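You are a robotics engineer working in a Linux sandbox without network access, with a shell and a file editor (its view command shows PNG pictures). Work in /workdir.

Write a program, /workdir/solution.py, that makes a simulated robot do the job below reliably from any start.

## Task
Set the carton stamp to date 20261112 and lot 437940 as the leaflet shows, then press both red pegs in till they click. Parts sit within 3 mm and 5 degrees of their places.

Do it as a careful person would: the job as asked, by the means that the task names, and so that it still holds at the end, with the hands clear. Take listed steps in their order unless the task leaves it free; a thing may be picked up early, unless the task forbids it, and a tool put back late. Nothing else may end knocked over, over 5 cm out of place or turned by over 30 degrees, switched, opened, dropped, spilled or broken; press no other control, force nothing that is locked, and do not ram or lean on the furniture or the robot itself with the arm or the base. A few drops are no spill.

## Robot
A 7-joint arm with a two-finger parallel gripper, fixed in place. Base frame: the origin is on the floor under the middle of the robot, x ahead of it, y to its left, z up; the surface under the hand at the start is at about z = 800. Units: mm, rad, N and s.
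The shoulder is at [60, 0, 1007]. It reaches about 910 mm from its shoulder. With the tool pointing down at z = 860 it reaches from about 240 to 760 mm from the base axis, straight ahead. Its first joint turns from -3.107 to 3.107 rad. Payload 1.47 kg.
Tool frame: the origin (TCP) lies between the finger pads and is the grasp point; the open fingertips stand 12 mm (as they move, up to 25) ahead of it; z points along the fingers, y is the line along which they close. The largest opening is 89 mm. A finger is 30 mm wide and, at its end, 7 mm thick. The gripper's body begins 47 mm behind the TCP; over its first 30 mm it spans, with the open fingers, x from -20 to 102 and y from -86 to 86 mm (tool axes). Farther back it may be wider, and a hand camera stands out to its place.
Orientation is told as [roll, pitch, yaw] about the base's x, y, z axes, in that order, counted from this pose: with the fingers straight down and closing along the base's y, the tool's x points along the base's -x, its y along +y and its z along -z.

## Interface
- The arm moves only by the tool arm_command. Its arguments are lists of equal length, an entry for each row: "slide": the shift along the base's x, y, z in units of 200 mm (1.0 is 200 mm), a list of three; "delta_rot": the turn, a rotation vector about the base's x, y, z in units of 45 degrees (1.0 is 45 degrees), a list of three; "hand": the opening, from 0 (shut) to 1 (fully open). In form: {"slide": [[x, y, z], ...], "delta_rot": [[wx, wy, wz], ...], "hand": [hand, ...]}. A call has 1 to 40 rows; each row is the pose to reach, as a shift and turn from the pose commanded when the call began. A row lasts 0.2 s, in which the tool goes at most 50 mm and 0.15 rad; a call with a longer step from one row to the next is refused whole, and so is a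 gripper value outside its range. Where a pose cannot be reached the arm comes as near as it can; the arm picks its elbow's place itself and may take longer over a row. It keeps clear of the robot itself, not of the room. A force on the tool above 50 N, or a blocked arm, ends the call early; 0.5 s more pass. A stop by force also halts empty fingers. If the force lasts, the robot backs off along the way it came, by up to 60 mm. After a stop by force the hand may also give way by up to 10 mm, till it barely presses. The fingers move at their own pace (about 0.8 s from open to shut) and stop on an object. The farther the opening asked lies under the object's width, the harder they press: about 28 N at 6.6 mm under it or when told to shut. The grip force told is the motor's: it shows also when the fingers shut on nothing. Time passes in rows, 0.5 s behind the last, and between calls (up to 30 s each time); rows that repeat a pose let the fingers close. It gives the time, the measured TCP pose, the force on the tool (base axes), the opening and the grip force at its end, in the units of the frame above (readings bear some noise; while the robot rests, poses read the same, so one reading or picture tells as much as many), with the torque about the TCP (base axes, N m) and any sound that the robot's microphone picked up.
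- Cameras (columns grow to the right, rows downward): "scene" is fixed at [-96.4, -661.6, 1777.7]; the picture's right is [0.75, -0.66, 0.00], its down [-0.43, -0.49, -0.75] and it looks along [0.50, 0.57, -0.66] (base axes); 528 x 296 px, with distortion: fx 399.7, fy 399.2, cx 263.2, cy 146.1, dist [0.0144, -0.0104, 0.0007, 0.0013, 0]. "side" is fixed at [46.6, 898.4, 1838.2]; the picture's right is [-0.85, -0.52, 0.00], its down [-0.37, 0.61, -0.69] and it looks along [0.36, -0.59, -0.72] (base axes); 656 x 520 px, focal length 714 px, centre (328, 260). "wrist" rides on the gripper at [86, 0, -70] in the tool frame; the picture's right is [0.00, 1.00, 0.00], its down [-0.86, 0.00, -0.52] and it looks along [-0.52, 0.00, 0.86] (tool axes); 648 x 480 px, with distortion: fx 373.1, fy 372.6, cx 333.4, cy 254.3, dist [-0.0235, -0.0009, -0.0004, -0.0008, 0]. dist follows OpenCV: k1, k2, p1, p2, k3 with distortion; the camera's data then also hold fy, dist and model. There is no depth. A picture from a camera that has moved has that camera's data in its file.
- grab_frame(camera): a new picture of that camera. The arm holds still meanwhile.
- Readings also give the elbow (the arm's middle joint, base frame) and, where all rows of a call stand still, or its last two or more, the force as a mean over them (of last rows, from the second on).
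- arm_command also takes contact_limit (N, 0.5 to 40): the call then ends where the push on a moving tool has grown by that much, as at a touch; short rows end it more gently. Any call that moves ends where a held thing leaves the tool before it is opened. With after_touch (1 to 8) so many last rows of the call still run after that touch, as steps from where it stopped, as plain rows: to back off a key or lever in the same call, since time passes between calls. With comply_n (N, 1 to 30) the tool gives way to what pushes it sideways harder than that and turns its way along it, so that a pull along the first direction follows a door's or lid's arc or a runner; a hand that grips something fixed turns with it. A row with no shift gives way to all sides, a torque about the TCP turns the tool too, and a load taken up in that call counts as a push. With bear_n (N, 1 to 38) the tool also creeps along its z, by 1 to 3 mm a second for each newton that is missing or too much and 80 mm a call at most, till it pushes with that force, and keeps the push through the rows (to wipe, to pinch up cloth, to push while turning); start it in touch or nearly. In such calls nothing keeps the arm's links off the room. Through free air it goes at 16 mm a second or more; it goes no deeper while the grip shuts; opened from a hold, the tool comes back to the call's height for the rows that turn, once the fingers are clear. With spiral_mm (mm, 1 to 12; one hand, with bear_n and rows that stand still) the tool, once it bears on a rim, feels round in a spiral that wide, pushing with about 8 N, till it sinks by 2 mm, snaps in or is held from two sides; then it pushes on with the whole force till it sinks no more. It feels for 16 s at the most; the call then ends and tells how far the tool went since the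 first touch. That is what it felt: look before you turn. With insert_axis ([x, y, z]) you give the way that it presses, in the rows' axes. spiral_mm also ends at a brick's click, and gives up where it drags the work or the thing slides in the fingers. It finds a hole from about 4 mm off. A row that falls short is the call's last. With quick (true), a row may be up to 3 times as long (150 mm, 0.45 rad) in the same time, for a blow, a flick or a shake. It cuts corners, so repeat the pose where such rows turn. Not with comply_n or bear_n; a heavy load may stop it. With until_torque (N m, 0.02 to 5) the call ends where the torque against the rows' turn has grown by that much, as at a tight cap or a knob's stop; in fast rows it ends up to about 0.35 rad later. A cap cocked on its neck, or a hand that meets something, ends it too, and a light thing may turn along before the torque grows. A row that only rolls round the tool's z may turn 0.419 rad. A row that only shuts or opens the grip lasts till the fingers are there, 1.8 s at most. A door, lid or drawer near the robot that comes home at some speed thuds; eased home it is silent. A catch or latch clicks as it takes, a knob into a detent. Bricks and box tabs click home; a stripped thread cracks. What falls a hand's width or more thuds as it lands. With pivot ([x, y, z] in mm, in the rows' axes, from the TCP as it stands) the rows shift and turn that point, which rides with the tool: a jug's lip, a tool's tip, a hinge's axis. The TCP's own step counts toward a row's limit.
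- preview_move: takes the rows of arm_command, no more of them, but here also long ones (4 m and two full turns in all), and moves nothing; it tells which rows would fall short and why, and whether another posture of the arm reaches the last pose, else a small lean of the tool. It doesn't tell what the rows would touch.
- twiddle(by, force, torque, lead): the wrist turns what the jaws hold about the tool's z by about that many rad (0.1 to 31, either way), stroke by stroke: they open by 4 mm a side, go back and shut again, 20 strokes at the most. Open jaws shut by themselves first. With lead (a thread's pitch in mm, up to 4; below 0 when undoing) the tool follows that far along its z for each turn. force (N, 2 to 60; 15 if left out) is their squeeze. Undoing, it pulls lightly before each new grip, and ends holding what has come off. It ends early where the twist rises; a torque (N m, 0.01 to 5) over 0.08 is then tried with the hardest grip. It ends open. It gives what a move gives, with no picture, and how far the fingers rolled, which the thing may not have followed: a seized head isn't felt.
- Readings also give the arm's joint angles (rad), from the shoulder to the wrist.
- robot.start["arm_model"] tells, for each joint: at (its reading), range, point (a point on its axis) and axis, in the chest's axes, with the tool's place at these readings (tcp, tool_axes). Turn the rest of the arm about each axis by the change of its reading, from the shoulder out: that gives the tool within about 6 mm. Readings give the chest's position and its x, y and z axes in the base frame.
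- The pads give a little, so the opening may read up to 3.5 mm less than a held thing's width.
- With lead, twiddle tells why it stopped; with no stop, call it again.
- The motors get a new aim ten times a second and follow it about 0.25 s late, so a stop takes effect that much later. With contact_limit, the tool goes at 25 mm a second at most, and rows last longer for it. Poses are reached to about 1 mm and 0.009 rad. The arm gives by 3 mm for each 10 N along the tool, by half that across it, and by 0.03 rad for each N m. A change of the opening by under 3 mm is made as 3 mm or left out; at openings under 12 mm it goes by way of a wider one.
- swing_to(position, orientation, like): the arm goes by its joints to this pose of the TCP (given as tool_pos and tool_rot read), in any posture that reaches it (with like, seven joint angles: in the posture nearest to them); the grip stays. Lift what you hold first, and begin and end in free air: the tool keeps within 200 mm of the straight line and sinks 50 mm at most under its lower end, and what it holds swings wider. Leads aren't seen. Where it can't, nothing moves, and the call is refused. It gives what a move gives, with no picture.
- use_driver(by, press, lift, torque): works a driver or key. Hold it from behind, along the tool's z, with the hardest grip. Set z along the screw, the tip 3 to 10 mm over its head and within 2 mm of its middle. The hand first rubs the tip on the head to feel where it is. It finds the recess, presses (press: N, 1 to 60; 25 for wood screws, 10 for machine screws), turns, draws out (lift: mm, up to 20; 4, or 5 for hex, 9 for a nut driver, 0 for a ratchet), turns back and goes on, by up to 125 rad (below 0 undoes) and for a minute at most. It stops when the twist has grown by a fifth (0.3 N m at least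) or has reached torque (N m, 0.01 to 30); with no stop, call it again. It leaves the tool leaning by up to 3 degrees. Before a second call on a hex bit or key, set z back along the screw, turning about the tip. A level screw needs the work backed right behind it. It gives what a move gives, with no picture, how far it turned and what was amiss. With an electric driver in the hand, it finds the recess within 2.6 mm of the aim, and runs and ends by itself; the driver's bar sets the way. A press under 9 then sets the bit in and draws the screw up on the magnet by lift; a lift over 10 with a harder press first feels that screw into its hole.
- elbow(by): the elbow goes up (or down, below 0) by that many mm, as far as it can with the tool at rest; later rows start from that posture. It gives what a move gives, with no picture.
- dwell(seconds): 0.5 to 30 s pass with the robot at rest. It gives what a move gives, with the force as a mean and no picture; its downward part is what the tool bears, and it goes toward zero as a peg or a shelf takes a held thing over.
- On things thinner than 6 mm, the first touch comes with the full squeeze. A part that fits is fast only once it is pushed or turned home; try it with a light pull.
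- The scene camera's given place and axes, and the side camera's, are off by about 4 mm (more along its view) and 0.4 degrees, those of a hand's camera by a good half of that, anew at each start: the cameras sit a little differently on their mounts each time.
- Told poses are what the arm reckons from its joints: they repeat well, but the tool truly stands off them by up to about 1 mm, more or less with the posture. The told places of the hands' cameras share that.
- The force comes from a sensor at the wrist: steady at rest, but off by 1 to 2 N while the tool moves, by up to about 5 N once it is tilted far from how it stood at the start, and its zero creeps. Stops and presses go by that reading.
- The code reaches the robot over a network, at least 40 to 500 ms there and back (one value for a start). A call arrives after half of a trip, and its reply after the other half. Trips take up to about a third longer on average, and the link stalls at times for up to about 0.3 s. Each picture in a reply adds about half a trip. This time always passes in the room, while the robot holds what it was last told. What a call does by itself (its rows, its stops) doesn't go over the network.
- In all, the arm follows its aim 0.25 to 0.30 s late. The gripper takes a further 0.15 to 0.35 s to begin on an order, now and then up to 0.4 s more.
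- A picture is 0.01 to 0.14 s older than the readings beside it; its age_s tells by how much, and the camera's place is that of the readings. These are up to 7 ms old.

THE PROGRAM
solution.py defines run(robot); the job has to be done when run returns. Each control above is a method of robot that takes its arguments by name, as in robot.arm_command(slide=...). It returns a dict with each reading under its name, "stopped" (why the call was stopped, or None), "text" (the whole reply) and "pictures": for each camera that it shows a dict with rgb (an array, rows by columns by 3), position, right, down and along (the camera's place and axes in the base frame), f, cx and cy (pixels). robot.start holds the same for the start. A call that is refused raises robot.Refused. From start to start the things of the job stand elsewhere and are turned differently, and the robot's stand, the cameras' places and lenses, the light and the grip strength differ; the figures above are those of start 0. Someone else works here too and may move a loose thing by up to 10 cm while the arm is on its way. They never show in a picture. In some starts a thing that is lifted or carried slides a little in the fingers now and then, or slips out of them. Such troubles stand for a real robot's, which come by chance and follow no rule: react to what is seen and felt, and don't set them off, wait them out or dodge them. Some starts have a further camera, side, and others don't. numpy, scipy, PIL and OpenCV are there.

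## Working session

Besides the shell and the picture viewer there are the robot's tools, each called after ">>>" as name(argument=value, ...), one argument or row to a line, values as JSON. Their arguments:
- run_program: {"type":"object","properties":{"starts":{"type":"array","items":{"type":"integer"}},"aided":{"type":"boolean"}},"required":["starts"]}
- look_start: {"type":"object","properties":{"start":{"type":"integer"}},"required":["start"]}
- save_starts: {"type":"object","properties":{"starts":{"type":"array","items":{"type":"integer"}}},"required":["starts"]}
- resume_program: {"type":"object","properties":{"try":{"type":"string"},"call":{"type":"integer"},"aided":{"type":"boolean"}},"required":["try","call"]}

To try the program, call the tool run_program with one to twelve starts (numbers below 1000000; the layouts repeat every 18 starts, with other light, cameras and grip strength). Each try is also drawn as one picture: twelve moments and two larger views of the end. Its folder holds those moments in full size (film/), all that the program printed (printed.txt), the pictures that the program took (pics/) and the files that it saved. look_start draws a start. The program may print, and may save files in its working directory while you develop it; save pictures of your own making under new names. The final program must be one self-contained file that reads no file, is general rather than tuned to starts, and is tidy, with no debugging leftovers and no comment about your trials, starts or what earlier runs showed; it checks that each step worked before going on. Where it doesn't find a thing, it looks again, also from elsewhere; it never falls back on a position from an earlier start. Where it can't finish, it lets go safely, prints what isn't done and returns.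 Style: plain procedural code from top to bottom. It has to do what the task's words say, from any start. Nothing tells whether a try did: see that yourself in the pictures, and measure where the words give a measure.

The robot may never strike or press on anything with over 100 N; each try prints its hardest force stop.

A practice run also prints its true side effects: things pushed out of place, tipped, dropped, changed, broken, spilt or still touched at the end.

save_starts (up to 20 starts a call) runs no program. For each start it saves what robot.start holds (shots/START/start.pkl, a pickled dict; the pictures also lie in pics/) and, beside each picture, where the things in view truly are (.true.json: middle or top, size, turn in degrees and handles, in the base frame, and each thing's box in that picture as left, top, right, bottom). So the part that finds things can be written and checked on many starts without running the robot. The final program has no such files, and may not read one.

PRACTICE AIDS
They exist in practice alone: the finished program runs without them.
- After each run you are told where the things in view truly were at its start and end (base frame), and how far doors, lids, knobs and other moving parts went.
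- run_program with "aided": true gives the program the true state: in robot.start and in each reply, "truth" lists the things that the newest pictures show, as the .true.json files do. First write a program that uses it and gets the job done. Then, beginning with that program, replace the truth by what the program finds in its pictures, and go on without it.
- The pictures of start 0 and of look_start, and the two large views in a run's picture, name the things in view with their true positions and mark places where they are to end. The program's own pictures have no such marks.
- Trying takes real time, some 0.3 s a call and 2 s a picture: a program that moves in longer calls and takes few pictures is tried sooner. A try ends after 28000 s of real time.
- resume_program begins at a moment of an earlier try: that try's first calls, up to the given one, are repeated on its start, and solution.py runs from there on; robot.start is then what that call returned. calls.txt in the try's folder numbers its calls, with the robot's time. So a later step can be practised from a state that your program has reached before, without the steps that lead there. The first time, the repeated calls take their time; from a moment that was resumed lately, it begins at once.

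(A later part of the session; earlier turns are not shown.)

```bash
cd /workdir && cat src/p2.py
```

```text
# ---------------------------------------------------------------- the arm

def read_arm_model(start):
    model, chest = start['arm_model'], np.array(start['chest position'])
    axes = np.array(model['axis'])
    world.arm = Record(at=np.array(model['at']), axes=axes / length(axes)[:, None], points=model['point'] + chest,
                       tool=pose(model['tcp'] + chest, Rotation.from_matrix(np.transpose(model['tool_axes'])).as_rotvec()))
    world.shoulder = world.arm.points[0]


def forward(joints):
    """Tool poses for rows of joint angles, with the joints' axes and points."""
    arm, moved = world.arm, np.tile(np.eye(4), (len(joints), 1, 1))
    axes, points = [], []
    for angles, at, axis, point in zip(joints.T, arm.at, arm.axes, arm.points):
        axes.append(moved[:, :3, :3] @ axis)
        points.append(place(moved, [point])[:, 0])
        moved = moved @ pose(point, np.outer(angles - at, axis)) @ pose(-point)
    return moved @ arm.tool, np.stack(axes, 1), np.stack(points, 1)


def inverse(tools, slack=0):
    """Joint angles with the elbow up for tool poses, and which poses are within easy reach, or slack mm past it."""
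    tools = np.reshape(tools, (-1, 4, 4))
    wrist = tools[:, :3, 3] - 200 * tools[:, :3, 2] - world.shoulder
    joints = np.tile([0, 0.4, 0, 1.5, 0, 1.1, 0], (len(tools), 1))
    joints[:, 0] = np.arctan2(wrist[:, 1], wrist[:, 0])
    joints[:, 6] = joints[:, 0] - np.arctan2(tools[:, 1, 1], tools[:, 0, 1]) - np.pi / 2
    free = [0, 1, 3, 4, 5, 6]
    for _ in range(14):
        reached, axes, points = forward(joints)
        miss = np.c_[tools[:, :3, 3] - reached[:, :3, 3], 200 * turn_between(reached, tools)]
        slopes = np.concatenate([np.cross(axes, reached[:, None, :3, 3] - points), 200 * axes], 2)[:, free]
        step = np.linalg.solve(slopes @ slopes.transpose(0, 2, 1) + 40 * np.eye(6), slopes @ miss[..., None])[..., 0]
        joints[:, free] += step / np.maximum(1, abs(step).max(1, keepdims=True) / 0.6)
        joints[:, :6] = np.clip(joints[:, :6], [-2.5, -1, 0, 0.3, -2.2, 0.1], [2.5, 1.9, 0, 2.95, 2.2, 2.6])
    joints[:, 6] = (joints[:, 6] + np.pi) % (2 * np.pi) - np.pi
    stretch = length(points[:, 5] - points[:, 0])
    bent = (stretch < 641 + slack) & (joints[:, 5] > 0.3 - slack / 100) & (abs(joints[:, 6]) < 2.7 + slack / 100)
    return joints, bent & (length(miss) < 1)


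def within_reach(tools, slack=0):
    """Like inverse, but the poses also have to be reached from straight above."""
    tools = np.reshape(tools, (-1, 4, 4))
    joints, easy = inverse(np.vstack([tools, raised(tools, HOVER)]), slack)
    return joints[:len(tools)], easy[:len(tools)] & easy[len(tools):]


def note(reply):
    world.reply = reply
    world.clicked |= any(sound in (reply.get('heard') or '') for sound in ('snap', 'click'))
    world.tool = pose(reply['tool_pos'], Rotation.from_euler('xyz', reply['tool_rot']).as_rotvec()) @ DOWN
    if world.held:
        world.held.pose = world.tool @ world.grip


def look():
    view = make_view(world.robot.grab_frame(camera='wrist')['pictures']['wrist'])
    world.tool = view.pose @ np.linalg.inv(world.mount)
    view.fingers = finger_shape(world.tool, world.reply['grip_width'])
    if world.held:
        world.held.pose = world.tool @ world.grip
    world.looks += 1  #D
    return view


def between(start, end, step):
    """Poses from after start to end, at most step mm and 0.14 rad apart."""
    shift, turn = end[:3, 3] - start[:3, 3], turn_between(start, end)
    count = int(max(length(shift) / step, length(turn) / 0.14)) + 1
    shares = np.arange(1, count + 1)[:, None] / count
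    return list(pose(start[:3, 3] + shares * shift, shares * turn) @ pose(-start[:3, 3]) @ start)


def follow(way, step=40, **options):
    """Moves along straight lines through the poses; False if the tool was stopped or fell short."""
    base = world.tool
    rows = [row for start, end in zip([base] + list(way), way) for row in between(start, end, step)]
    rows = np.array(rows + rows[-1:] * (step > 15))
    for first in range(0, len(rows), 40):
        part = rows[first:first + 40]
        note(world.robot.arm_command(slide=((part[:, :3, 3] - base[:3, 3]) / 200).tolist(),
                                     delta_rot=(turn_between(base, part) / (np.pi / 4)).tolist(),
                                     hand=[world.opening / 89] * len(part), **options))
        base = part[-1]
        if world.reply['stopped'] or length(world.tool[:3, 3] - base[:3, 3]) > 5:
            log('SHORT', world.reply['stopped'], (world.tool[:3, 3] - base[:3, 3]).round(1), world.reply['force'], world.reply['joint angles'])  #D
            return False
    return True


def settle(goal):
    """Takes out what the tool still stands off a pose."""
    for _ in range(2):
        if length(world.tool[:2, 3] - goal[:2, 3]) > 0.4 or length(turn_between(world.tool, goal)) > 0.012:
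            follow([goal])


def shift_aim(step):
    """Shifts the pose that the arm aims at, whatever holds the tool back."""
    note(world.robot.arm_command(slide=np.outer((0.5, 1), step / 200).tolist(), delta_rot=[[0, 0, 0]] * 2,
                                 hand=[world.opening / 89] * 2))


def ease_off(rest):
    """Gives way till the tool barely presses; the arm is springy, so the tool itself stays."""
    for _ in range(6):
        push = world.reply['force'] - rest
        if length(push) > 3:
            shift_aim(push * (0.2, 0.2, 0.45))
            log('ease', world.reply['tool_pos'], world.reply['force'])  #D


def set_opening(opening):
    world.opening = opening
    note(world.robot.arm_command(slide=[[0, 0, 0]], delta_rot=[[0, 0, 0]], hand=[opening / 89]))


# ---------------------------------------------------------------- keeping clear

def to_cells(points):
    return np.round((points[..., :2] - MAP_CORNER) / MAP_CELL).astype(np.int32)


def height_map(without=None, grow=0):
    """The top of everything on the table but one thing, grown or shrunk sideways.

    Of the frame, only the LOT block can be left out.
    """
    heights = np.full(MAP_SIZE[::-1], TABLE + 2, np.float32)
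    solids = [place(thing.pose, corners(box + [[-0.8], [0.8]])) for thing in world.furniture + things()
              for box in (thing.boxes if thing is not without else thing.boxes[:thing.kind == 'frame'])]
    for points in sorted(solids, key=lambda points: points[:, 2].max()):
        cv2.fillConvexPoly(heights, cv2.convexHull(to_cells(points)), float(points[:, 2].max()))
    return (cv2.dilate if grow > 0 else cv2.erode)(heights, disc(abs(grow) / MAP_CELL))


def surface_points(box, spacing):
    grid = np.array(list(product(*[np.linspace(low, high, int((high - low) / spacing) + 2) for low, high in zip(*box)])))
    return grid[((grid == box[0]) | (grid == box[1])).any(1)]


def hand_points(opening, gap=0):
    """Points on the gripper, its camera and the wrist, in the tool's frame, as the fingers open by a gap."""
    key = round(opening), round(gap)
    if key not in world.hands:
        spread = 52 + (opening + gap) / 2
        body = np.array([[(-25, -spread, -80), (25, spread, -45)], [(-25, -54, -150), (40, 54, -45)],
                         [(-60, -20, -121), (-25, 20, -78)], [(40, -19, -101), (111, 19, -63)],
                         [(-42, -42, -190), (42, 42, -150)], [(-62, -62, -310), (62, 62, -190)]], float)
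        fingers = np.vstack([finger_shape(None, width).boxes for width in (opening - 3, opening + gap)])
        world.hands[key] = np.vstack([surface_points(box, 5) for box in fingers]
                                     + [surface_points(box, 11) for box in body[:4]]
                                     + [surface_points(box, 22) for box in body[4:]])
    return world.hands[key]


def clearance(tools, points, heights):
    """The least height of the tool's points over what is under them."""
    points = place(tools, points)
    cells = to_cells(points).clip(0, np.array(MAP_SIZE) - 1)
    return (points[..., 2] - heights[cells[..., 1], cells[..., 0]]).min()


def withdrawn(tool, level):
    """The pose raised to a level, and drawn toward the robot as far as its reach asks."""
    if level <= tool[2, 3]:
        return tool
    inward = (world.shoulder - tool[:3, 3]) * (1, 1, 0)
    options = pose(np.outer(np.arange(0, 200, 10), inward / length(inward))) @ raised(tool, level - tool[2, 3])
    return options[inverse(options)[1].argmax()]


def joint_way(start, end):
    return forward(np.linspace(start, end, int(abs(end - start).max() / 0.03) + 2))[0]


def swing(goal, joints):
    """Goes to a pose by the joints, or by rows along the same way where that is refused."""
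    turn = Rotation.from_matrix((goal @ DOWN)[:3, :3]).as_euler('xyz')
    try:
        note(world.robot.swing_to(position=goal[:3, 3].tolist(), orientation=turn.tolist(), like=joints.tolist()))
    except world.robot.Refused:
        log('SWING REFUSED', world.tool[:3, 3].round(), goal[:3, 3].round(), world.reply['joint angles'], joints.round(2))  #D
        return follow([*joint_way(np.array(world.reply['joint angles']), joints)[3::3], goal])
    if world.reply['stopped'] or length(world.tool[:3, 3] - goal[:3, 3]) > 6: log('SWING SHORT', world.reply['text'])  #D
    return not world.reply['stopped'] and length(world.tool[:3, 3] - goal[:3, 3]) < 6


def travel(goal):
    """Goes to a pose in free air, as high over the table as the way needs; False if it isn't reached.

    The empty hand swings, which also sets the elbow right; a held part is carried low and slowly.
    """
    heights = height_map(world.held, 12)
    points = hand_points(max(world.opening, world.reply['grip_width']))
    if world.held:
        points = np.vstack([points] + [place(world.grip, surface_points(box, 8)) for box in world.held.boxes])
    lowest = min(world.tool[2, 3], goal[2, 3])
    for lift in (0, 15, 35, 60, 90, 130, 180, 240, 310):
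        start, end = withdrawn(world.tool, lowest + lift), withdrawn(goal, lowest + lift)
        joints = inverse([start, end])[0]
        if world.held:
            way = joint_way(*joints)
            way[:, 2, 3] = np.linspace(start[2, 3], end[2, 3], len(way))
            if clearance(way, points, heights) > 6:
                gaps = np.maximum(length(np.diff(way[:, :3, 3], axis=0)) / 28,
                                  length(turn_between(way[:-1], way[1:])) / 0.135).cumsum()
                marks = np.searchsorted(gaps, np.arange(0.8, gaps[-1], 0.8))
                return follow([start] * (start is not world.tool) + list(way[marks]) + [end, goal], 35)
        elif start is world.tool or clearance(joint_way(*joints), points, heights) > 8:
            if start is not world.tool:
                follow([start])
            if clearance(joint_way(np.array(world.reply['joint angles']), joints[1]), points, heights) > 8:
                return swing(end, joints[1]) and (end is goal or follow([goal]))
    log('NO WAY', world.tool[:3, 3].round(), goal[:3, 3].round())  #D
    return False


# ---------------------------------------------------------------- planning grasps

def grasps_round(centre, size, extra, inserts=False, shunned=np.zeros((0, 3))):
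    """Ways to hold a box across its y with the fingers off the shunned points; less cover by the pads costs more."""
    filling = place(centre, size * np.array(list(product(np.arange(-0.45, 0.5, 0.1), repeat=3))))
    width, face, grasps = size[1], size[0] * size[2], []
    for angle in np.radians(np.arange(-180, 180, 10)):
        aimed = centre @ pose(turn=(0, angle, 0)) @ DOWN
        inside, outside = place(np.linalg.inv(aimed), filling), place(np.linalg.inv(aimed), shunned)
        for side, depth in product((0, -4.5, 4.5, -9, 9), (-3.5, -1, 1.3, 3.5, 6, 9)):
            area = face * np.mean((abs(inside[:, 0] - side) < 14) & (inside[:, 2] < depth))
            touched = (abs(outside[:, 0] - side) < 15.5) & (outside[:, 2] < depth + 0.5)
            if area > min(100, 0.55 * face) and not touched.any():
                cost = extra + 2 * max(0, 1 - area / min(face, 230)) + 0.015 * abs(side)
                grasps.append(Record(pose=aimed @ pose((side, 0, depth - fingertip(width))), width=width,
                                     inserts=inserts, cost=cost))
    return grasps


def all_grasps(kind):
    """Ways to hold a thing by its head, knob or ends. A block is set in held lengthwise, a peg by its knob."""
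    if kind not in world.grasps:
        head, grasps = SHAPES[kind][1], []
        for quarter in range(4):
            size = np.ptp(head, axis=0)[[quarter % 2, 1 - quarter % 2, 2]]
            grasps += grasps_round(pose(head.mean(0), (0, 0, quarter * np.pi / 2)), size, 0,
                                   kind == 'block' and quarter % 2 == 0)
        if kind == 'peg':
            for yaw in np.arange(0, 6.2, np.pi / 4):
                grasps += grasps_round(pose((0, 0, 30.3), (0, 0, yaw)), (10, KNOB, 19), 0.3 * abs(np.sin(yaw)), True,
                                       surface_points(head, 2))
        if kind in HEIGHTS:
            for roll in (-np.pi / 2, np.pi / 2):
                grasps += grasps_round(pose((0, 0, HEIGHTS[kind] / 2), (roll, 0, 0)), (12, HEIGHTS[kind], 12), 1)
        world.grasps[kind] = grasps
    return world.grasps[kind]


def usable_grasps(thing):
    """The grasps that the hand can take a thing with where it is, each with its opening and cost."""
    grasps = all_grasps(thing.kind)
    tools = thing.pose @ np.array([grasp.pose for grasp in grasps])
    upper = np.nonzero((lean(tools @ DOWN) < 1.12) & (abs(tools[:, 2, 1]) < 0.7))[0]
    joints, easy = within_reach(tools[upper])
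    tight, roomy = height_map(thing), height_map(thing, 3)
    usable = []
    for index, angles in zip(upper[easy], joints[easy]):
        grasp, tool = grasps[index], tools[index]
        cost = grasp.cost + 1.5 * lean(tool @ DOWN) + 0.08 * abs(angles[6] - world.reply['joint angles'][6])
        cost += max(0, abs(angles[6]) - 2.3)
        for gap, heights, extra in ((13, roomy, 0), (9, roomy, 0.4), (7, tight, 1.2)):
            if clearance(tool, hand_points(grasp.width, gap), heights) > 0.5:
                usable.append(Record(**{**vars(grasp), 'cost': cost + extra}, opening=grasp.width + gap))
                break
    return usable


def choose(thing, grasps, targets, target_costs, seen_from=0):
    """The cheapest pair of a grasp and a target pose where the hand can let go; None if there is none.

    A plan made beforehand keeps margins, which a thing that is already held may use up.
    """
    if not len(grasps) or not len(targets):
        return None
    tools = targets[:, None] @ np.array([grasp.pose for grasp in grasps])
    leans = lean(tools @ DOWN)
    costs = np.array(target_costs)[:, None] + [grasp.cost for grasp in grasps] + 1.5 * leans
    costs += seen_from * (tools[..., :3, 0] @ world.frame.pose[:3, 0] < 0)
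    rows, columns = np.nonzero((leans < 1.12) & (abs(tools[..., 2, 1]) < 0.3))
    order = np.argsort(costs[rows, columns])
    heights, slack = (height_map(thing, -1.5), 3) if thing is world.held else (height_map(thing), -3)
    for first in range(0, min(len(order), 20000), 250):
        chunk = order[first:first + 250]
        for index in chunk[within_reach(tools[rows[chunk], columns[chunk]], slack)[1]]:
            grasp, target = grasps[columns[index]], targets[rows[index]]
            if clearance(target @ grasp.pose, hand_points(grasp.width, RELEASE), heights) > 0.3:
                return Record(grasp=grasp, target=target)
    return None


def pocket_targets(part, pocket):
    """The poses in which a part may sit in a pocket: a peg fits either way round."""
    return pocket_pose(pocket) @ pose(turn=[(0, 0, 0), (0, 0, np.pi)][:1 + (part.kind == 'peg')])


def resting_places(part):
    """Poses on the bare table for a part, with costs: upright, else lying, else on its head as it is.

    A lying part is laid across the arm's reach, with room behind its head for the leaning hand that rights it.
    """
    room = cv2.distanceTransform((height_map(part) < TABLE + 3).astype(np.uint8), cv2.DIST_L2, 5) * MAP_CELL
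    upright, lying, inverted = [], [], []
    for spot in np.array(list(product(np.arange(-100, 800, 30.0), np.arange(-700, 700, 30.0), [TABLE]))):
        x, y, _ = spot - world.shoulder
        reach, free = np.hypot(x, y), room[tuple(to_cells(spot)[::-1])]
        if 350 < reach < 670 and free > 40 and cv2.pointPolygonTest(world.worktop, spot[:2].tolist(), False) > 0:
            cost = (length(spot - middle(part)) + length(spot - world.frame.pose[:3, 3])) / 700
            cost += abs(reach - 510) / 300 + max(0, 75 - free) / 35 + part.failures * world.random.random()
            upright.append((cost, pose(spot)))
            inverted.append((cost + 20 + reach / 50, raised(pose(spot), 30) @ DOWN))
            for yaw in (-1.6, -1.3, -1.0, 1.0, 1.3, 1.6):
                laid = pose(spot, (0, 0, np.arctan2(y, x) + yaw)) @ pose(turn=(0, -np.pi / 2, 0))
                behind = room[tuple(to_cells(place(laid, [(0, 0, 70)])[0])[::-1])]
                lying.append((cost + 10 + abs(abs(yaw) - 1.3) + abs(reach - 530) / 100 + max(0, 90 - behind) / 10, laid))
    options = []
    for cost, spot in sorted(upright, key=itemgetter(0))[:16]:
        turned = spot @ pose(turn=np.outer(np.arange(0, 6.2, np.pi / 6), (0, 0, 1)))
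        options += zip(cost + 0.2 * length(turn_between(turned, world.frame.pose)), turned)
    for (cost, laid), quarter in product(sorted(lying, key=itemgetter(0))[:60 * (lean(part.pose) > 0.8)], range(4)):
        options.append((cost, raised(laid, part.boxes[1, 1, quarter % 2]) @ pose((0, 0, -15), (0, 0, quarter * np.pi / 2))))
    for (cost, spot), eighth in product(sorted(inverted, key=itemgetter(0))[:16 * (lean(part.pose) > 2.4)], range(8)):
        options.append((cost, spot @ pose(turn=(0, 0, eighth * np.pi / 4))))
    return np.array([target for _, target in options]), [cost for cost, _ in options]


def viewpoints(target, distance, count):
    """Tool poses whose camera sees a point past the fingers, from as many sides as can be reached."""
    options = [(heading, tilt, spin, far) for heading in np.arange(0, 6.2, np.pi / 6) for tilt in (0.2, 0.5, 0.8)
               for spin in (0, np.pi / 2, -np.pi / 2, np.pi) for far in (distance, distance * 1.35)]
    eyes = np.array([pose(target, (0, 0, heading)) @ pose(turn=(0, tilt, 0)) @ pose((0, 0, far), (0, 0, spin))
                     @ pose(turn=(np.pi - 0.15, 0, 0)) for heading, tilt, spin, far in options])
    tools = eyes @ np.linalg.inv(world.mount)
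    joints, easy = inverse(tools)
    heights, points = height_map(world.held, 15), hand_points(45)
    easy &= lean(tools @ DOWN) < 0.9
    easy[easy] = [clearance(tool, points, heights) > 45 for tool in tools[easy]]
    merit = np.array([-0.3 * (far > distance) + 0.1 * tilt for _, tilt, _, far in options])
    sights = (eyes[:, :3, 3] - target) / length(eyes[:, :3, 3] - target)[:, None]
    apart, last, chosen = -1.5 * np.arccos(sights[:, 2]), np.array(world.reply['joint angles']), []
    while easy.any() and len(chosen) < count:
        best = np.where(easy, apart + merit - 0.08 * abs(joints - last).max(1), -99).argmax()
        angles = length(sights - sights[best]) + 0.12 * length(turn_between(eyes[best], eyes))
        apart, last = np.minimum(apart, angles) if chosen else angles, joints[best]
        easy[best] = False
        chosen.append(tools[best])
    return chosen
```

```bash
cd /workdir && sed -n 1,400p src/p1.py
```

```text
"""Sets the carton stamp to its date and lot and locks both rows with the red pegs.

Poses are 4 x 4 matrices in the base frame; lengths are in mm and angles in rad.
The frame's x runs along its rows and its y away from its label. A part's origin
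is the foot of its shank, its z points to its head and its y to the top of its digit.
"""
from itertools import product
from operator import attrgetter, itemgetter
from types import SimpleNamespace as Record

import cv2
import numpy as np
from scipy.spatial.transform import Rotation

DATE = '20261112'
LOT = '437940'

TABLE = 800.0
PITCH = 24.0
DATE_ROW, LOT_ROW = 30.5, -25.5
SEAT = 5.0
RIM = 18.0
ON_RIM = {'block': 8.3, 'peg': 7.0}
HOVER = 52.0
RELEASE = 8.0
KNOB = 16.0
HEIGHTS = {'block': 30.0, 'peg': 40.0}
HARDEST_PUSH = 43.0
SPARES = '58'
DOWN = np.diag([-1.0, 1.0, -1.0, 1.0])

# Shapes as boxes, each given by its lowest and its highest corner.
SHANK = [(-8.55, -12.5, 1.8), (8.55, 12.5, 13)]
LOT_BLOCK = [(-106, -39.5, 17.4), (-62, -11.5, 34)]
SHAPES = {
    'block': np.array([SHANK, [(-9.7, -13.8, 13.3), (9.7, 13.8, 28.8)]]),
    'peg': np.array([SHANK, [(-10, -14, 13), (10, 14, 20.7)], [(-6.5, -6.5, 20.7), (6.5, 6.5, 40)]]),
    'frame': np.array([[(-122, -59, 0), (122, 59, 17.4)], LOT_BLOCK]),
    'leaflet': np.array([[(-213, 0, z), (213, 20 + z / 2, z + 19)] for z in range(0, 300, 19)]),
    'carton': np.array([[(-255, -6, 0), (255, 680, 108)]]),
    'board': np.array([[(-90, -70, 0), (90, 70, 7.5)]]),
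}
LEAFLET_LEAN = np.radians(30)

# Outlines of the raised digits in tenths of a millimetre; a second or third outline is a hole.
UNDERLINE = '-70,-122 70,-122 70,-102 -70,-102'
DIGITS = {
    '0': ['-9,118 -30,108 -42,96 -52,79 -62,44 -62,10 -58,-17 -44,-48 -17,-69 7,-72 34,-59 51,-34 '
          '59,-5 60,43 53,73 39,97 12,117', '-1,81 15,70 24,35 21,-12 4,-34 -16,-27 -26,8 -26,35 -16,71'],
    '1': ['17,117 -17,117 -17,-74 17,-74'],
    '2': ['-43,109 -59,96 -59,53 -43,69 -28,80 -9,82 8,69 11,50 1,18 -64,-74 59,-74 59,-40 0,-40 '
          '34,11 46,58 39,86 22,107 7,114 -23,116'],
    '3': ['-17,119 -51,108 -51,76 -26,83 -2,81 10,67 8,53 -3,44 -25,40 -24,9 -1,6 12,-8 13,-23 -5,-40 '
          '-29,-38 -54,-26 -54,-61 -23,-73 9,-71 38,-50 49,-15 34,26 45,54 41,89 25,108'],
    '4': ['29,125 -67,10 -67,-15 9,-15 10,-74 46,-74 47,-16 65,-16 65,22 47,23 46,123'],
    '5': ['-44,119 -45,17 -19,18 1,13 14,2 17,-17 8,-31 -8,-40 -32,-38 -57,-25 -58,-60 -25,-73 11,-70 '
          '41,-48 52,-6 41,26 9,48 -11,52 -11,85 44,86 43,118'],
    '6': ['14,117 -12,99 -38,68 -52,43 -62,-6 -49,-49 -31,-65 -7,-72 32,-62 47,-47 55,-25 50,11 34,30 '
          '13,39 -12,41 2,65 33,92', '-21,3 -7,7 12,3 21,-11 17,-32 2,-40 -14,-37 -27,-10'],
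    '7': ['66,115 -60,115 -60,83 12,82 -49,-60 -20,-74'],
    '8': ['-4,118 -36,106 -53,84 -58,60 -42,23 -62,-18 -47,-55 -19,-71 1,-74 37,-63 59,-31 59,-4 40,25 '
          '59,57 54,84 38,106', '-12,5 11,5 25,-15 14,-38 -5,-41 -22,-30 -26,-13',
          '-10,82 10,82 23,65 16,47 -3,41 -21,54'],
    '9': ['3,114 -35,103 -48,91 -58,50 -52,32 -36,12 9,-1 -1,-20 -36,-51 -14,-75 8,-59 38,-24 55,12 '
          '60,43 56,69 44,92 33,104', '-21,72 -5,81 13,76 22,66 23,44 5,35 -12,38 -24,52'],
}

# Colours as ranges of log(R/G) and log(G/B), counted from the cream of the type blocks.
COLOURS = {
    'block': (-0.07, 0.09, -0.05, 0.13),
    'peg': (0.55, 4.0, -0.5, 0.5),
    'brass': (0.0, 0.4, 0.42, 1.2),
    'blue': (-3.0, -0.25, -3.0, -0.3),
    'wood': (0.25, 0.55, 0.1, 0.42),
    'card': (0.1, 0.28, 0.1, 0.35),
}
BRASS = np.array([0.165, 0.575])

# The height map's corner, cell size and (columns, rows).
MAP_CORNER = np.array([-300.0, -1000.0])
MAP_CELL = 1.5
MAP_SIZE = (1060, 1330)

world = Record()


class Stuck(Exception):
    """The job can't go on."""


# ---------------------------------------------------------------- geometry

def pose(shift=(0, 0, 0), turn=(0, 0, 0)):
    """One pose, or a stack of them, from shifts and rotation vectors."""
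    shift, turn = np.broadcast_arrays(np.asarray(shift, float), np.asarray(turn, float))
    result = np.zeros(shift.shape[:-1] + (4, 4))
    result[..., :3, :3] = Rotation.from_rotvec(turn.copy()).as_matrix()
    result[..., :3, 3] = shift
    result[..., 3, 3] = 1
    return result


def place(poses, points):
    return np.asarray(points, float) @ np.swapaxes(poses[..., :3, :3], -1, -2) + poses[..., None, :3, 3]


def raised(poses, height):
    return pose((0, 0, height)) @ poses


def turn_between(start, end):
    return Rotation.from_matrix(end[..., :3, :3] @ np.swapaxes(start[..., :3, :3], -1, -2)).as_rotvec()


def length(vectors):
    return np.linalg.norm(vectors, axis=-1)


def corners(box):
    return np.array(list(product(*np.transpose(box))), float)


def middle(thing):
    return place(thing.pose, [(0, 0, 15)])[0]


def pocket_pose(pocket):
    return world.frame.pose @ pose(((pocket[1] - 4) * PITCH, pocket[0], SEAT))


def fingertip(opening):
    return np.interp(opening, [28, 36, 44, 60, 89], [25.1, 24.5, 23.6, 21, 12.4])


def lean(poses):
    """The angle between a pose's z and straight up."""
    return np.arccos(np.clip(poses[..., 2, 2], -1, 1))


def new_thing(kind, where, digit=None):
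    return Record(kind=kind, pose=where, digit=digit, boxes=SHAPES[kind], known=True, sure=True,
                  examined=False, pocket=None, sightings=[], failures=0)


def doubt(part, point):
    """Keeps no more of a part than that it lies about at a point."""
    part.pose, part.boxes = pose(point - (0, 0, 15)), np.array([[(-19, -19, 0), (19, 19, 31)]])
    part.known, part.sure, part.examined, part.digit, part.pocket = False, False, False, None, None


def things():
    return [thing for thing in (world.frame, world.leaflet) if thing] + world.parts


def loose_parts():
    return [part for part in world.parts if not part.pocket and part is not world.held]


def forget(part):
    world.parts = [other for other in world.parts if other is not part]


def outlines(digit):
    return [np.array([point.split(',') for point in text.split()], float) / 10
            for text in [UNDERLINE] + DIGITS[digit]]


def along_loop(points, spacing):
    """Points spread along a closed polygon, each with the direction of its side."""
    points = np.asarray(points, float)
    samples = []
    for start, end in zip(points, np.roll(points, -1, 0)):
        count = max(1, int(length(end - start) / spacing))
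        for share in (np.arange(count) + 1) / (count + 1):
            samples.append(np.r_[start + share * (end - start), (end - start) / length(end - start)])
    return samples


def along_rectangle(x0, x1, y0, y1, z, spacing):
    return along_loop([(x0, y0, z), (x1, y0, z), (x1, y1, z), (x0, y1, z)], spacing)


def model_edges(kind, digit):
    """Points on the edges of a thing that show in pictures, with their directions."""
    if (kind, digit) in world.edges:
        return world.edges[kind, digit]
    edges = []
    if kind == 'frame':
        edges += along_rectangle(-122, 122, -59, 59, 17.4, 5) + along_rectangle(-122, 122, -59, 59, 0.3, 8)
        edges += along_rectangle(-75.3, 75.3, -56.3, -43, 17.8, 5) + along_rectangle(-106, -62, -39.5, -11.5, 34, 5)
        for y, first in ((DATE_ROW, 0), (LOT_ROW, 2)):
            for x in (np.arange(first, 9) - 4) * PITCH:
                edges += along_rectangle(x - 9, x + 9, y - 13, y + 13, 17.4, 6)
    elif kind == 'leaflet':
        for x, low, high in ((211.5, 0, 303), (202, 8, 140), (67, 8, 272)):
            edges += along_loop([(-x, 0, low), (x, 0, low), (x, 0, high), (-x, 0, high)], 10)
    else:
        for (x0, y0, z0), (x1, y1, z1) in SHAPES[kind][:2]:
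            edges += along_rectangle(x0, x1, y0, y1, z0, 3.2)
            edges += [np.r_[x, y, z, 0, 0, 1] for x in (x0, x1) for y in (y0, y1) for z in np.arange(z0 + 2, z1 - 1, 3)]
        edges += along_rectangle(x0, x1, y0, y1, z1, 3.2)
    if kind == 'peg':
        edges += along_loop([(7.5 * np.cos(a), 7.5 * np.sin(a), 39.4) for a in np.arange(0, 6.2, np.pi / 10)], 3)
    if digit:
        for outline in outlines(digit):
            edges += along_loop(np.c_[outline, np.full(len(outline), 29.6)], 2.5)
    world.edges[kind, digit] = np.array(edges)
    return world.edges[kind, digit]


# ---------------------------------------------------------------- pictures

def make_view(picture, fingers=None):
    """An undistorted picture with its camera. Only the wrist's pictures have fingers."""
    lens = np.array([[picture['f'], 0, picture['cx']], [0, picture.get('fy', picture['f']), picture['cy']], [0, 0, 1]])
    rgb = np.ascontiguousarray(picture['rgb'])
    maps = cv2.initUndistortRectifyMap(lens, np.array(picture.get('dist', [0] * 5), float), None, lens,
                                       rgb.shape[1::-1], cv2.CV_32FC1)
    rgb = cv2.GaussianBlur(cv2.remap(rgb, *maps, cv2.INTER_CUBIC, borderMode=cv2.BORDER_REPLICATE), (0, 0), 0.6)
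    axes = Rotation.from_matrix(np.c_[picture['right'], picture['down'], picture['along']])
    return Record(rgb=rgb, lens=lens, pose=pose(picture['position'], axes.as_rotvec()), fingers=fingers)


def finger_shape(tool, opening):
    tip, inner = fingertip(opening), opening / 2 - 1
    boxes = np.array([[(-15, inner, tip - 14), (15, inner + 8.5, tip)],
                      [(-15, inner, -25), (15, inner + 15, tip - 11)],
                      [(-18, inner, -32), (18, inner + 28, -12)],
                      [(-18, inner, -55), (18, inner + 46, -28)]])
    return Record(pose=tool, boxes=np.vstack([boxes, np.sort(boxes * (1, -1, 1), axis=1)]))


def camera(view):
    return view.pose @ world.camera_error if view.fingers else view.pose


def projection(view):
    return view.lens @ np.linalg.inv(camera(view))[:3]


def project(view, points):
    matrix = projection(view)
    seen = points @ matrix[:, :3].T + matrix[:, 3]
    return np.where(seen[..., 2:] > 10, seen[..., :2] / np.maximum(seen[..., 2:], 10), -1e4)


def in_picture(view, pixels, margin):
    return ((pixels > margin) & (pixels < np.array(view.rgb.shape[1::-1]) - 1 - margin)).all(-1)


def pixel_on_level(view, pixel, level):
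    eye = camera(view)
    ray = eye[:3, :3] @ np.linalg.solve(view.lens, np.r_[pixel, 1])
    return eye[:3, 3] + ray * (level - eye[2, 3]) / min(ray[2], -0.05)


def flatten(view, image, plane, cell, size):
    """Resamples an image of the view onto a grid in the x-y plane of a pose."""
    warp = projection(view) @ plane[:, [0, 1, 3]] @ np.diag([cell, cell, 1])
    return cv2.warpPerspective(image, warp, size, flags=cv2.INTER_LINEAR | cv2.WARP_INVERSE_MAP)


def well_seen(view, corner, cell, count):
    """The cells of a level grid that the view looks down on steeply enough."""
    x, y, z = camera(view)[:3, 3] - corner
    steps = np.arange(count) * cell
    return np.hypot(steps - x, steps[:, None] - y) < 1.35 * z


def silhouette(view, shapes, grow):
    mask = np.zeros(view.rgb.shape[:2], np.uint8)
    for shape in shapes:
        for box in shape.boxes:
            points = corners(box + [[-grow], [grow]])
            points = (points[:, None, None] * 2 + points[:, None] + points).reshape(-1, 3) / 4
            pixels = project(view, place(shape.pose, points))
            pixels = pixels[pixels[:, 0] != -1e4]
            if len(pixels) > 2:
                cv2.fillConvexPoly(mask, cv2.convexHull(pixels.round().astype(np.int32)), 1)
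    return mask


def hidden(view, points):
    """Which points lie behind a known thing or a finger."""
    result = np.zeros(len(points), bool)
    for shape in [thing for thing in things() if thing.known] + [view.fingers]:
        local = place(np.linalg.inv(shape.pose), np.vstack([points, camera(view)[:3, 3]]))
        start, ray = local[:-1], local[-1] - local[:-1] + 1e-9
        near = (shape.boxes[:, None, 0] + 0.2 - start) / ray
        far = (shape.boxes[:, None, 1] - 0.2 - start) / ray
        result |= (np.minimum(near, far).max(2).clip(0) < np.maximum(near, far).min(2).clip(None, 1)).any(0)
    return result


def chroma(rgb):
    logs = np.log(rgb.astype(np.float32) + 2)
    return logs[..., :2] - logs[..., 1:]


def colour_mask(view, colour):
    ratios = chroma(cv2.GaussianBlur(view.rgb, (0, 0), 0.7)) - world.cream.astype(np.float32)
    red_low, red_high, yellow_low, yellow_high = COLOURS[colour]
    mask = cv2.inRange(ratios, (red_low, yellow_low), (red_high, yellow_high)) > 0
    mask &= (view.rgb.max(2) > 28) & (view.rgb[..., 2] < 251)
    return cv2.morphologyEx(mask.astype(np.uint8), cv2.MORPH_OPEN, np.ones((3, 3), np.uint8))


def print_mask(view):
    """Light areas with much dark print on them."""
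    grey = view.rgb[..., 0]
    ink = grey < 0.85 * cv2.morphologyEx(grey, cv2.MORPH_CLOSE, disc(3))
    busy = cv2.blur(ink.astype(np.float32), (61, 61)) > 0.02
    return (busy & (grey > 0.7 * cv2.dilate(grey, np.ones((41, 41), np.uint8)))).astype(np.uint8)


def disc(radius):
    return cv2.getStructuringElement(cv2.MORPH_ELLIPSE, (2 * int(radius) + 1,) * 2)


def blobs(mask, least):
    count, _, stats, centres = cv2.connectedComponentsWithStats(mask)
    return [(centres[i], stats[i, 4]) for i in range(1, count) if stats[i, 4] >= least]


# ---------------------------------------------------------------- fitting shapes to pictures

def gather_evidence(probes, views):
    """Pairs each probe (points, colour, weight) with a map of each view that is high on that colour."""
    evidence = []
    for view in views:
        clear = 1.0 - silhouette(view, [view.fingers] if view.fingers else [], 1.5)
        for points, colour, weight in probes:
            mask = print_mask(view) if colour == 'print' else colour_mask(view, colour)
            mask = cv2.morphologyEx(mask, cv2.MORPH_CLOSE, disc(3))
            image = cv2.GaussianBlur(weight * (2.0 * mask - 1) * clear, (0, 0), 1.5)
            evidence.append((view, points, image.astype(np.float32)))
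    return evidence


def climb(poses, evidence, steps, keep):
    """Moves many guessed poses about till their probe points show the right colours; best first."""
    def score(guesses):
        return sum(cv2.remap(image, project(view, place(guesses, points)).astype(np.float32), None,
                             cv2.INTER_LINEAR).mean(1) for view, points, image in evidence)

    scores = score(poses)
    for turn in range(100):
        best = np.argsort(-scores)[:max(keep, int(400 * 0.96 ** turn))]
        poses, scores = poses[best], scores[best]
        jumps = world.random.normal(size=(len(poses), 6)) * steps * 0.978 ** turn
        tried = pose(poses[:, :3, 3] + jumps[:, :3], jumps[:, 3:]) @ pose(-poses[:, :3, 3]) @ poses
        tried_scores = score(tried)
        better = tried_scores > scores
        poses[better], scores[better] = tried[better], tried_scores[better]
    best = np.argsort(-scores)
    return poses[best], scores[best]


def find_edges(view, thing, reach):
    """For each visible edge point: its normal in the picture, the edge found along it, its strength."""
    edges = model_edges(thing.kind, thing.digit)
    points = place(thing.pose, edges[:, :3])
    pixels = project(view, points)
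    along = project(view, place(thing.pose, edges[:, :3] + edges[:, 3:])) - pixels
    visible = in_picture(view, pixels, 3 + reach) & (length(along) > 0.2) & ~hidden(view, points)
    if not visible.any():
        return np.zeros((0, 3)), np.zeros((0, 2)), np.zeros(0), np.zeros(0)
    pixels, along = pixels[visible], along[visible] / length(along[visible])[:, None]
    normal = along[:, ::-1] * (-1, 1)
    offsets = np.arange(-reach - 1, reach + 1.01, 0.5)
    profile = 0.0
    for side in (-1.2, 0, 1.2):
        grid = pixels[:, None] + offsets[:, None] * normal[:, None] + side * along[:, None]
        profile = profile + cv2.remap(view.rgb, grid.astype(np.float32), None, cv2.INTER_LINEAR) / 3
    slope = length(profile[:, 2:] - profile[:, :-2])
    offsets = offsets[2:-2]
    peaks = (slope[:, 1:-1] >= slope[:, 2:]) & (slope[:, 1:-1] > slope[:, :-2])
    best = (peaks * np.sqrt(slope[:, 1:-1]) * np.exp(-(offsets / reach) ** 2)).argmax(1)
    rows = np.arange(len(best))
    before, at, after = slope[rows, best], slope[rows, best + 1], slope[rows, best + 2]
    found = offsets[best] + 0.25 * np.clip((before - after) / (before - 2 * at + after - 1e-6), -1, 1)
    strength = peaks[rows, best] * np.clip((at - 3) / 10, 0, 1)
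    return edges[visible, :3], normal, (normal * pixels).sum(1) + found, strength


def refine(thing, views, spread, reaches, axes=np.eye(4), with_camera=False):
    """Fits a thing's edges to the views and returns the share of them that is found there.

    spread tells how far the pose may be off along and about the given axes.
    The wrist camera's seat on its mount can be fitted too.
    """
    pivot = pose(middle(thing)) @ pose(-axes[:3, 3]) @ axes
    relative = np.linalg.inv(pivot) @ thing.pose
    error = world.camera_error
    spread = np.r_[spread, np.array([3, 3, 3, 0.01, 0.01, 0.01]) * with_camera]
    free = np.diag(spread)[spread > 0]
    state = np.zeros(len(free))

    def misses(state):
        change = state @ free
```

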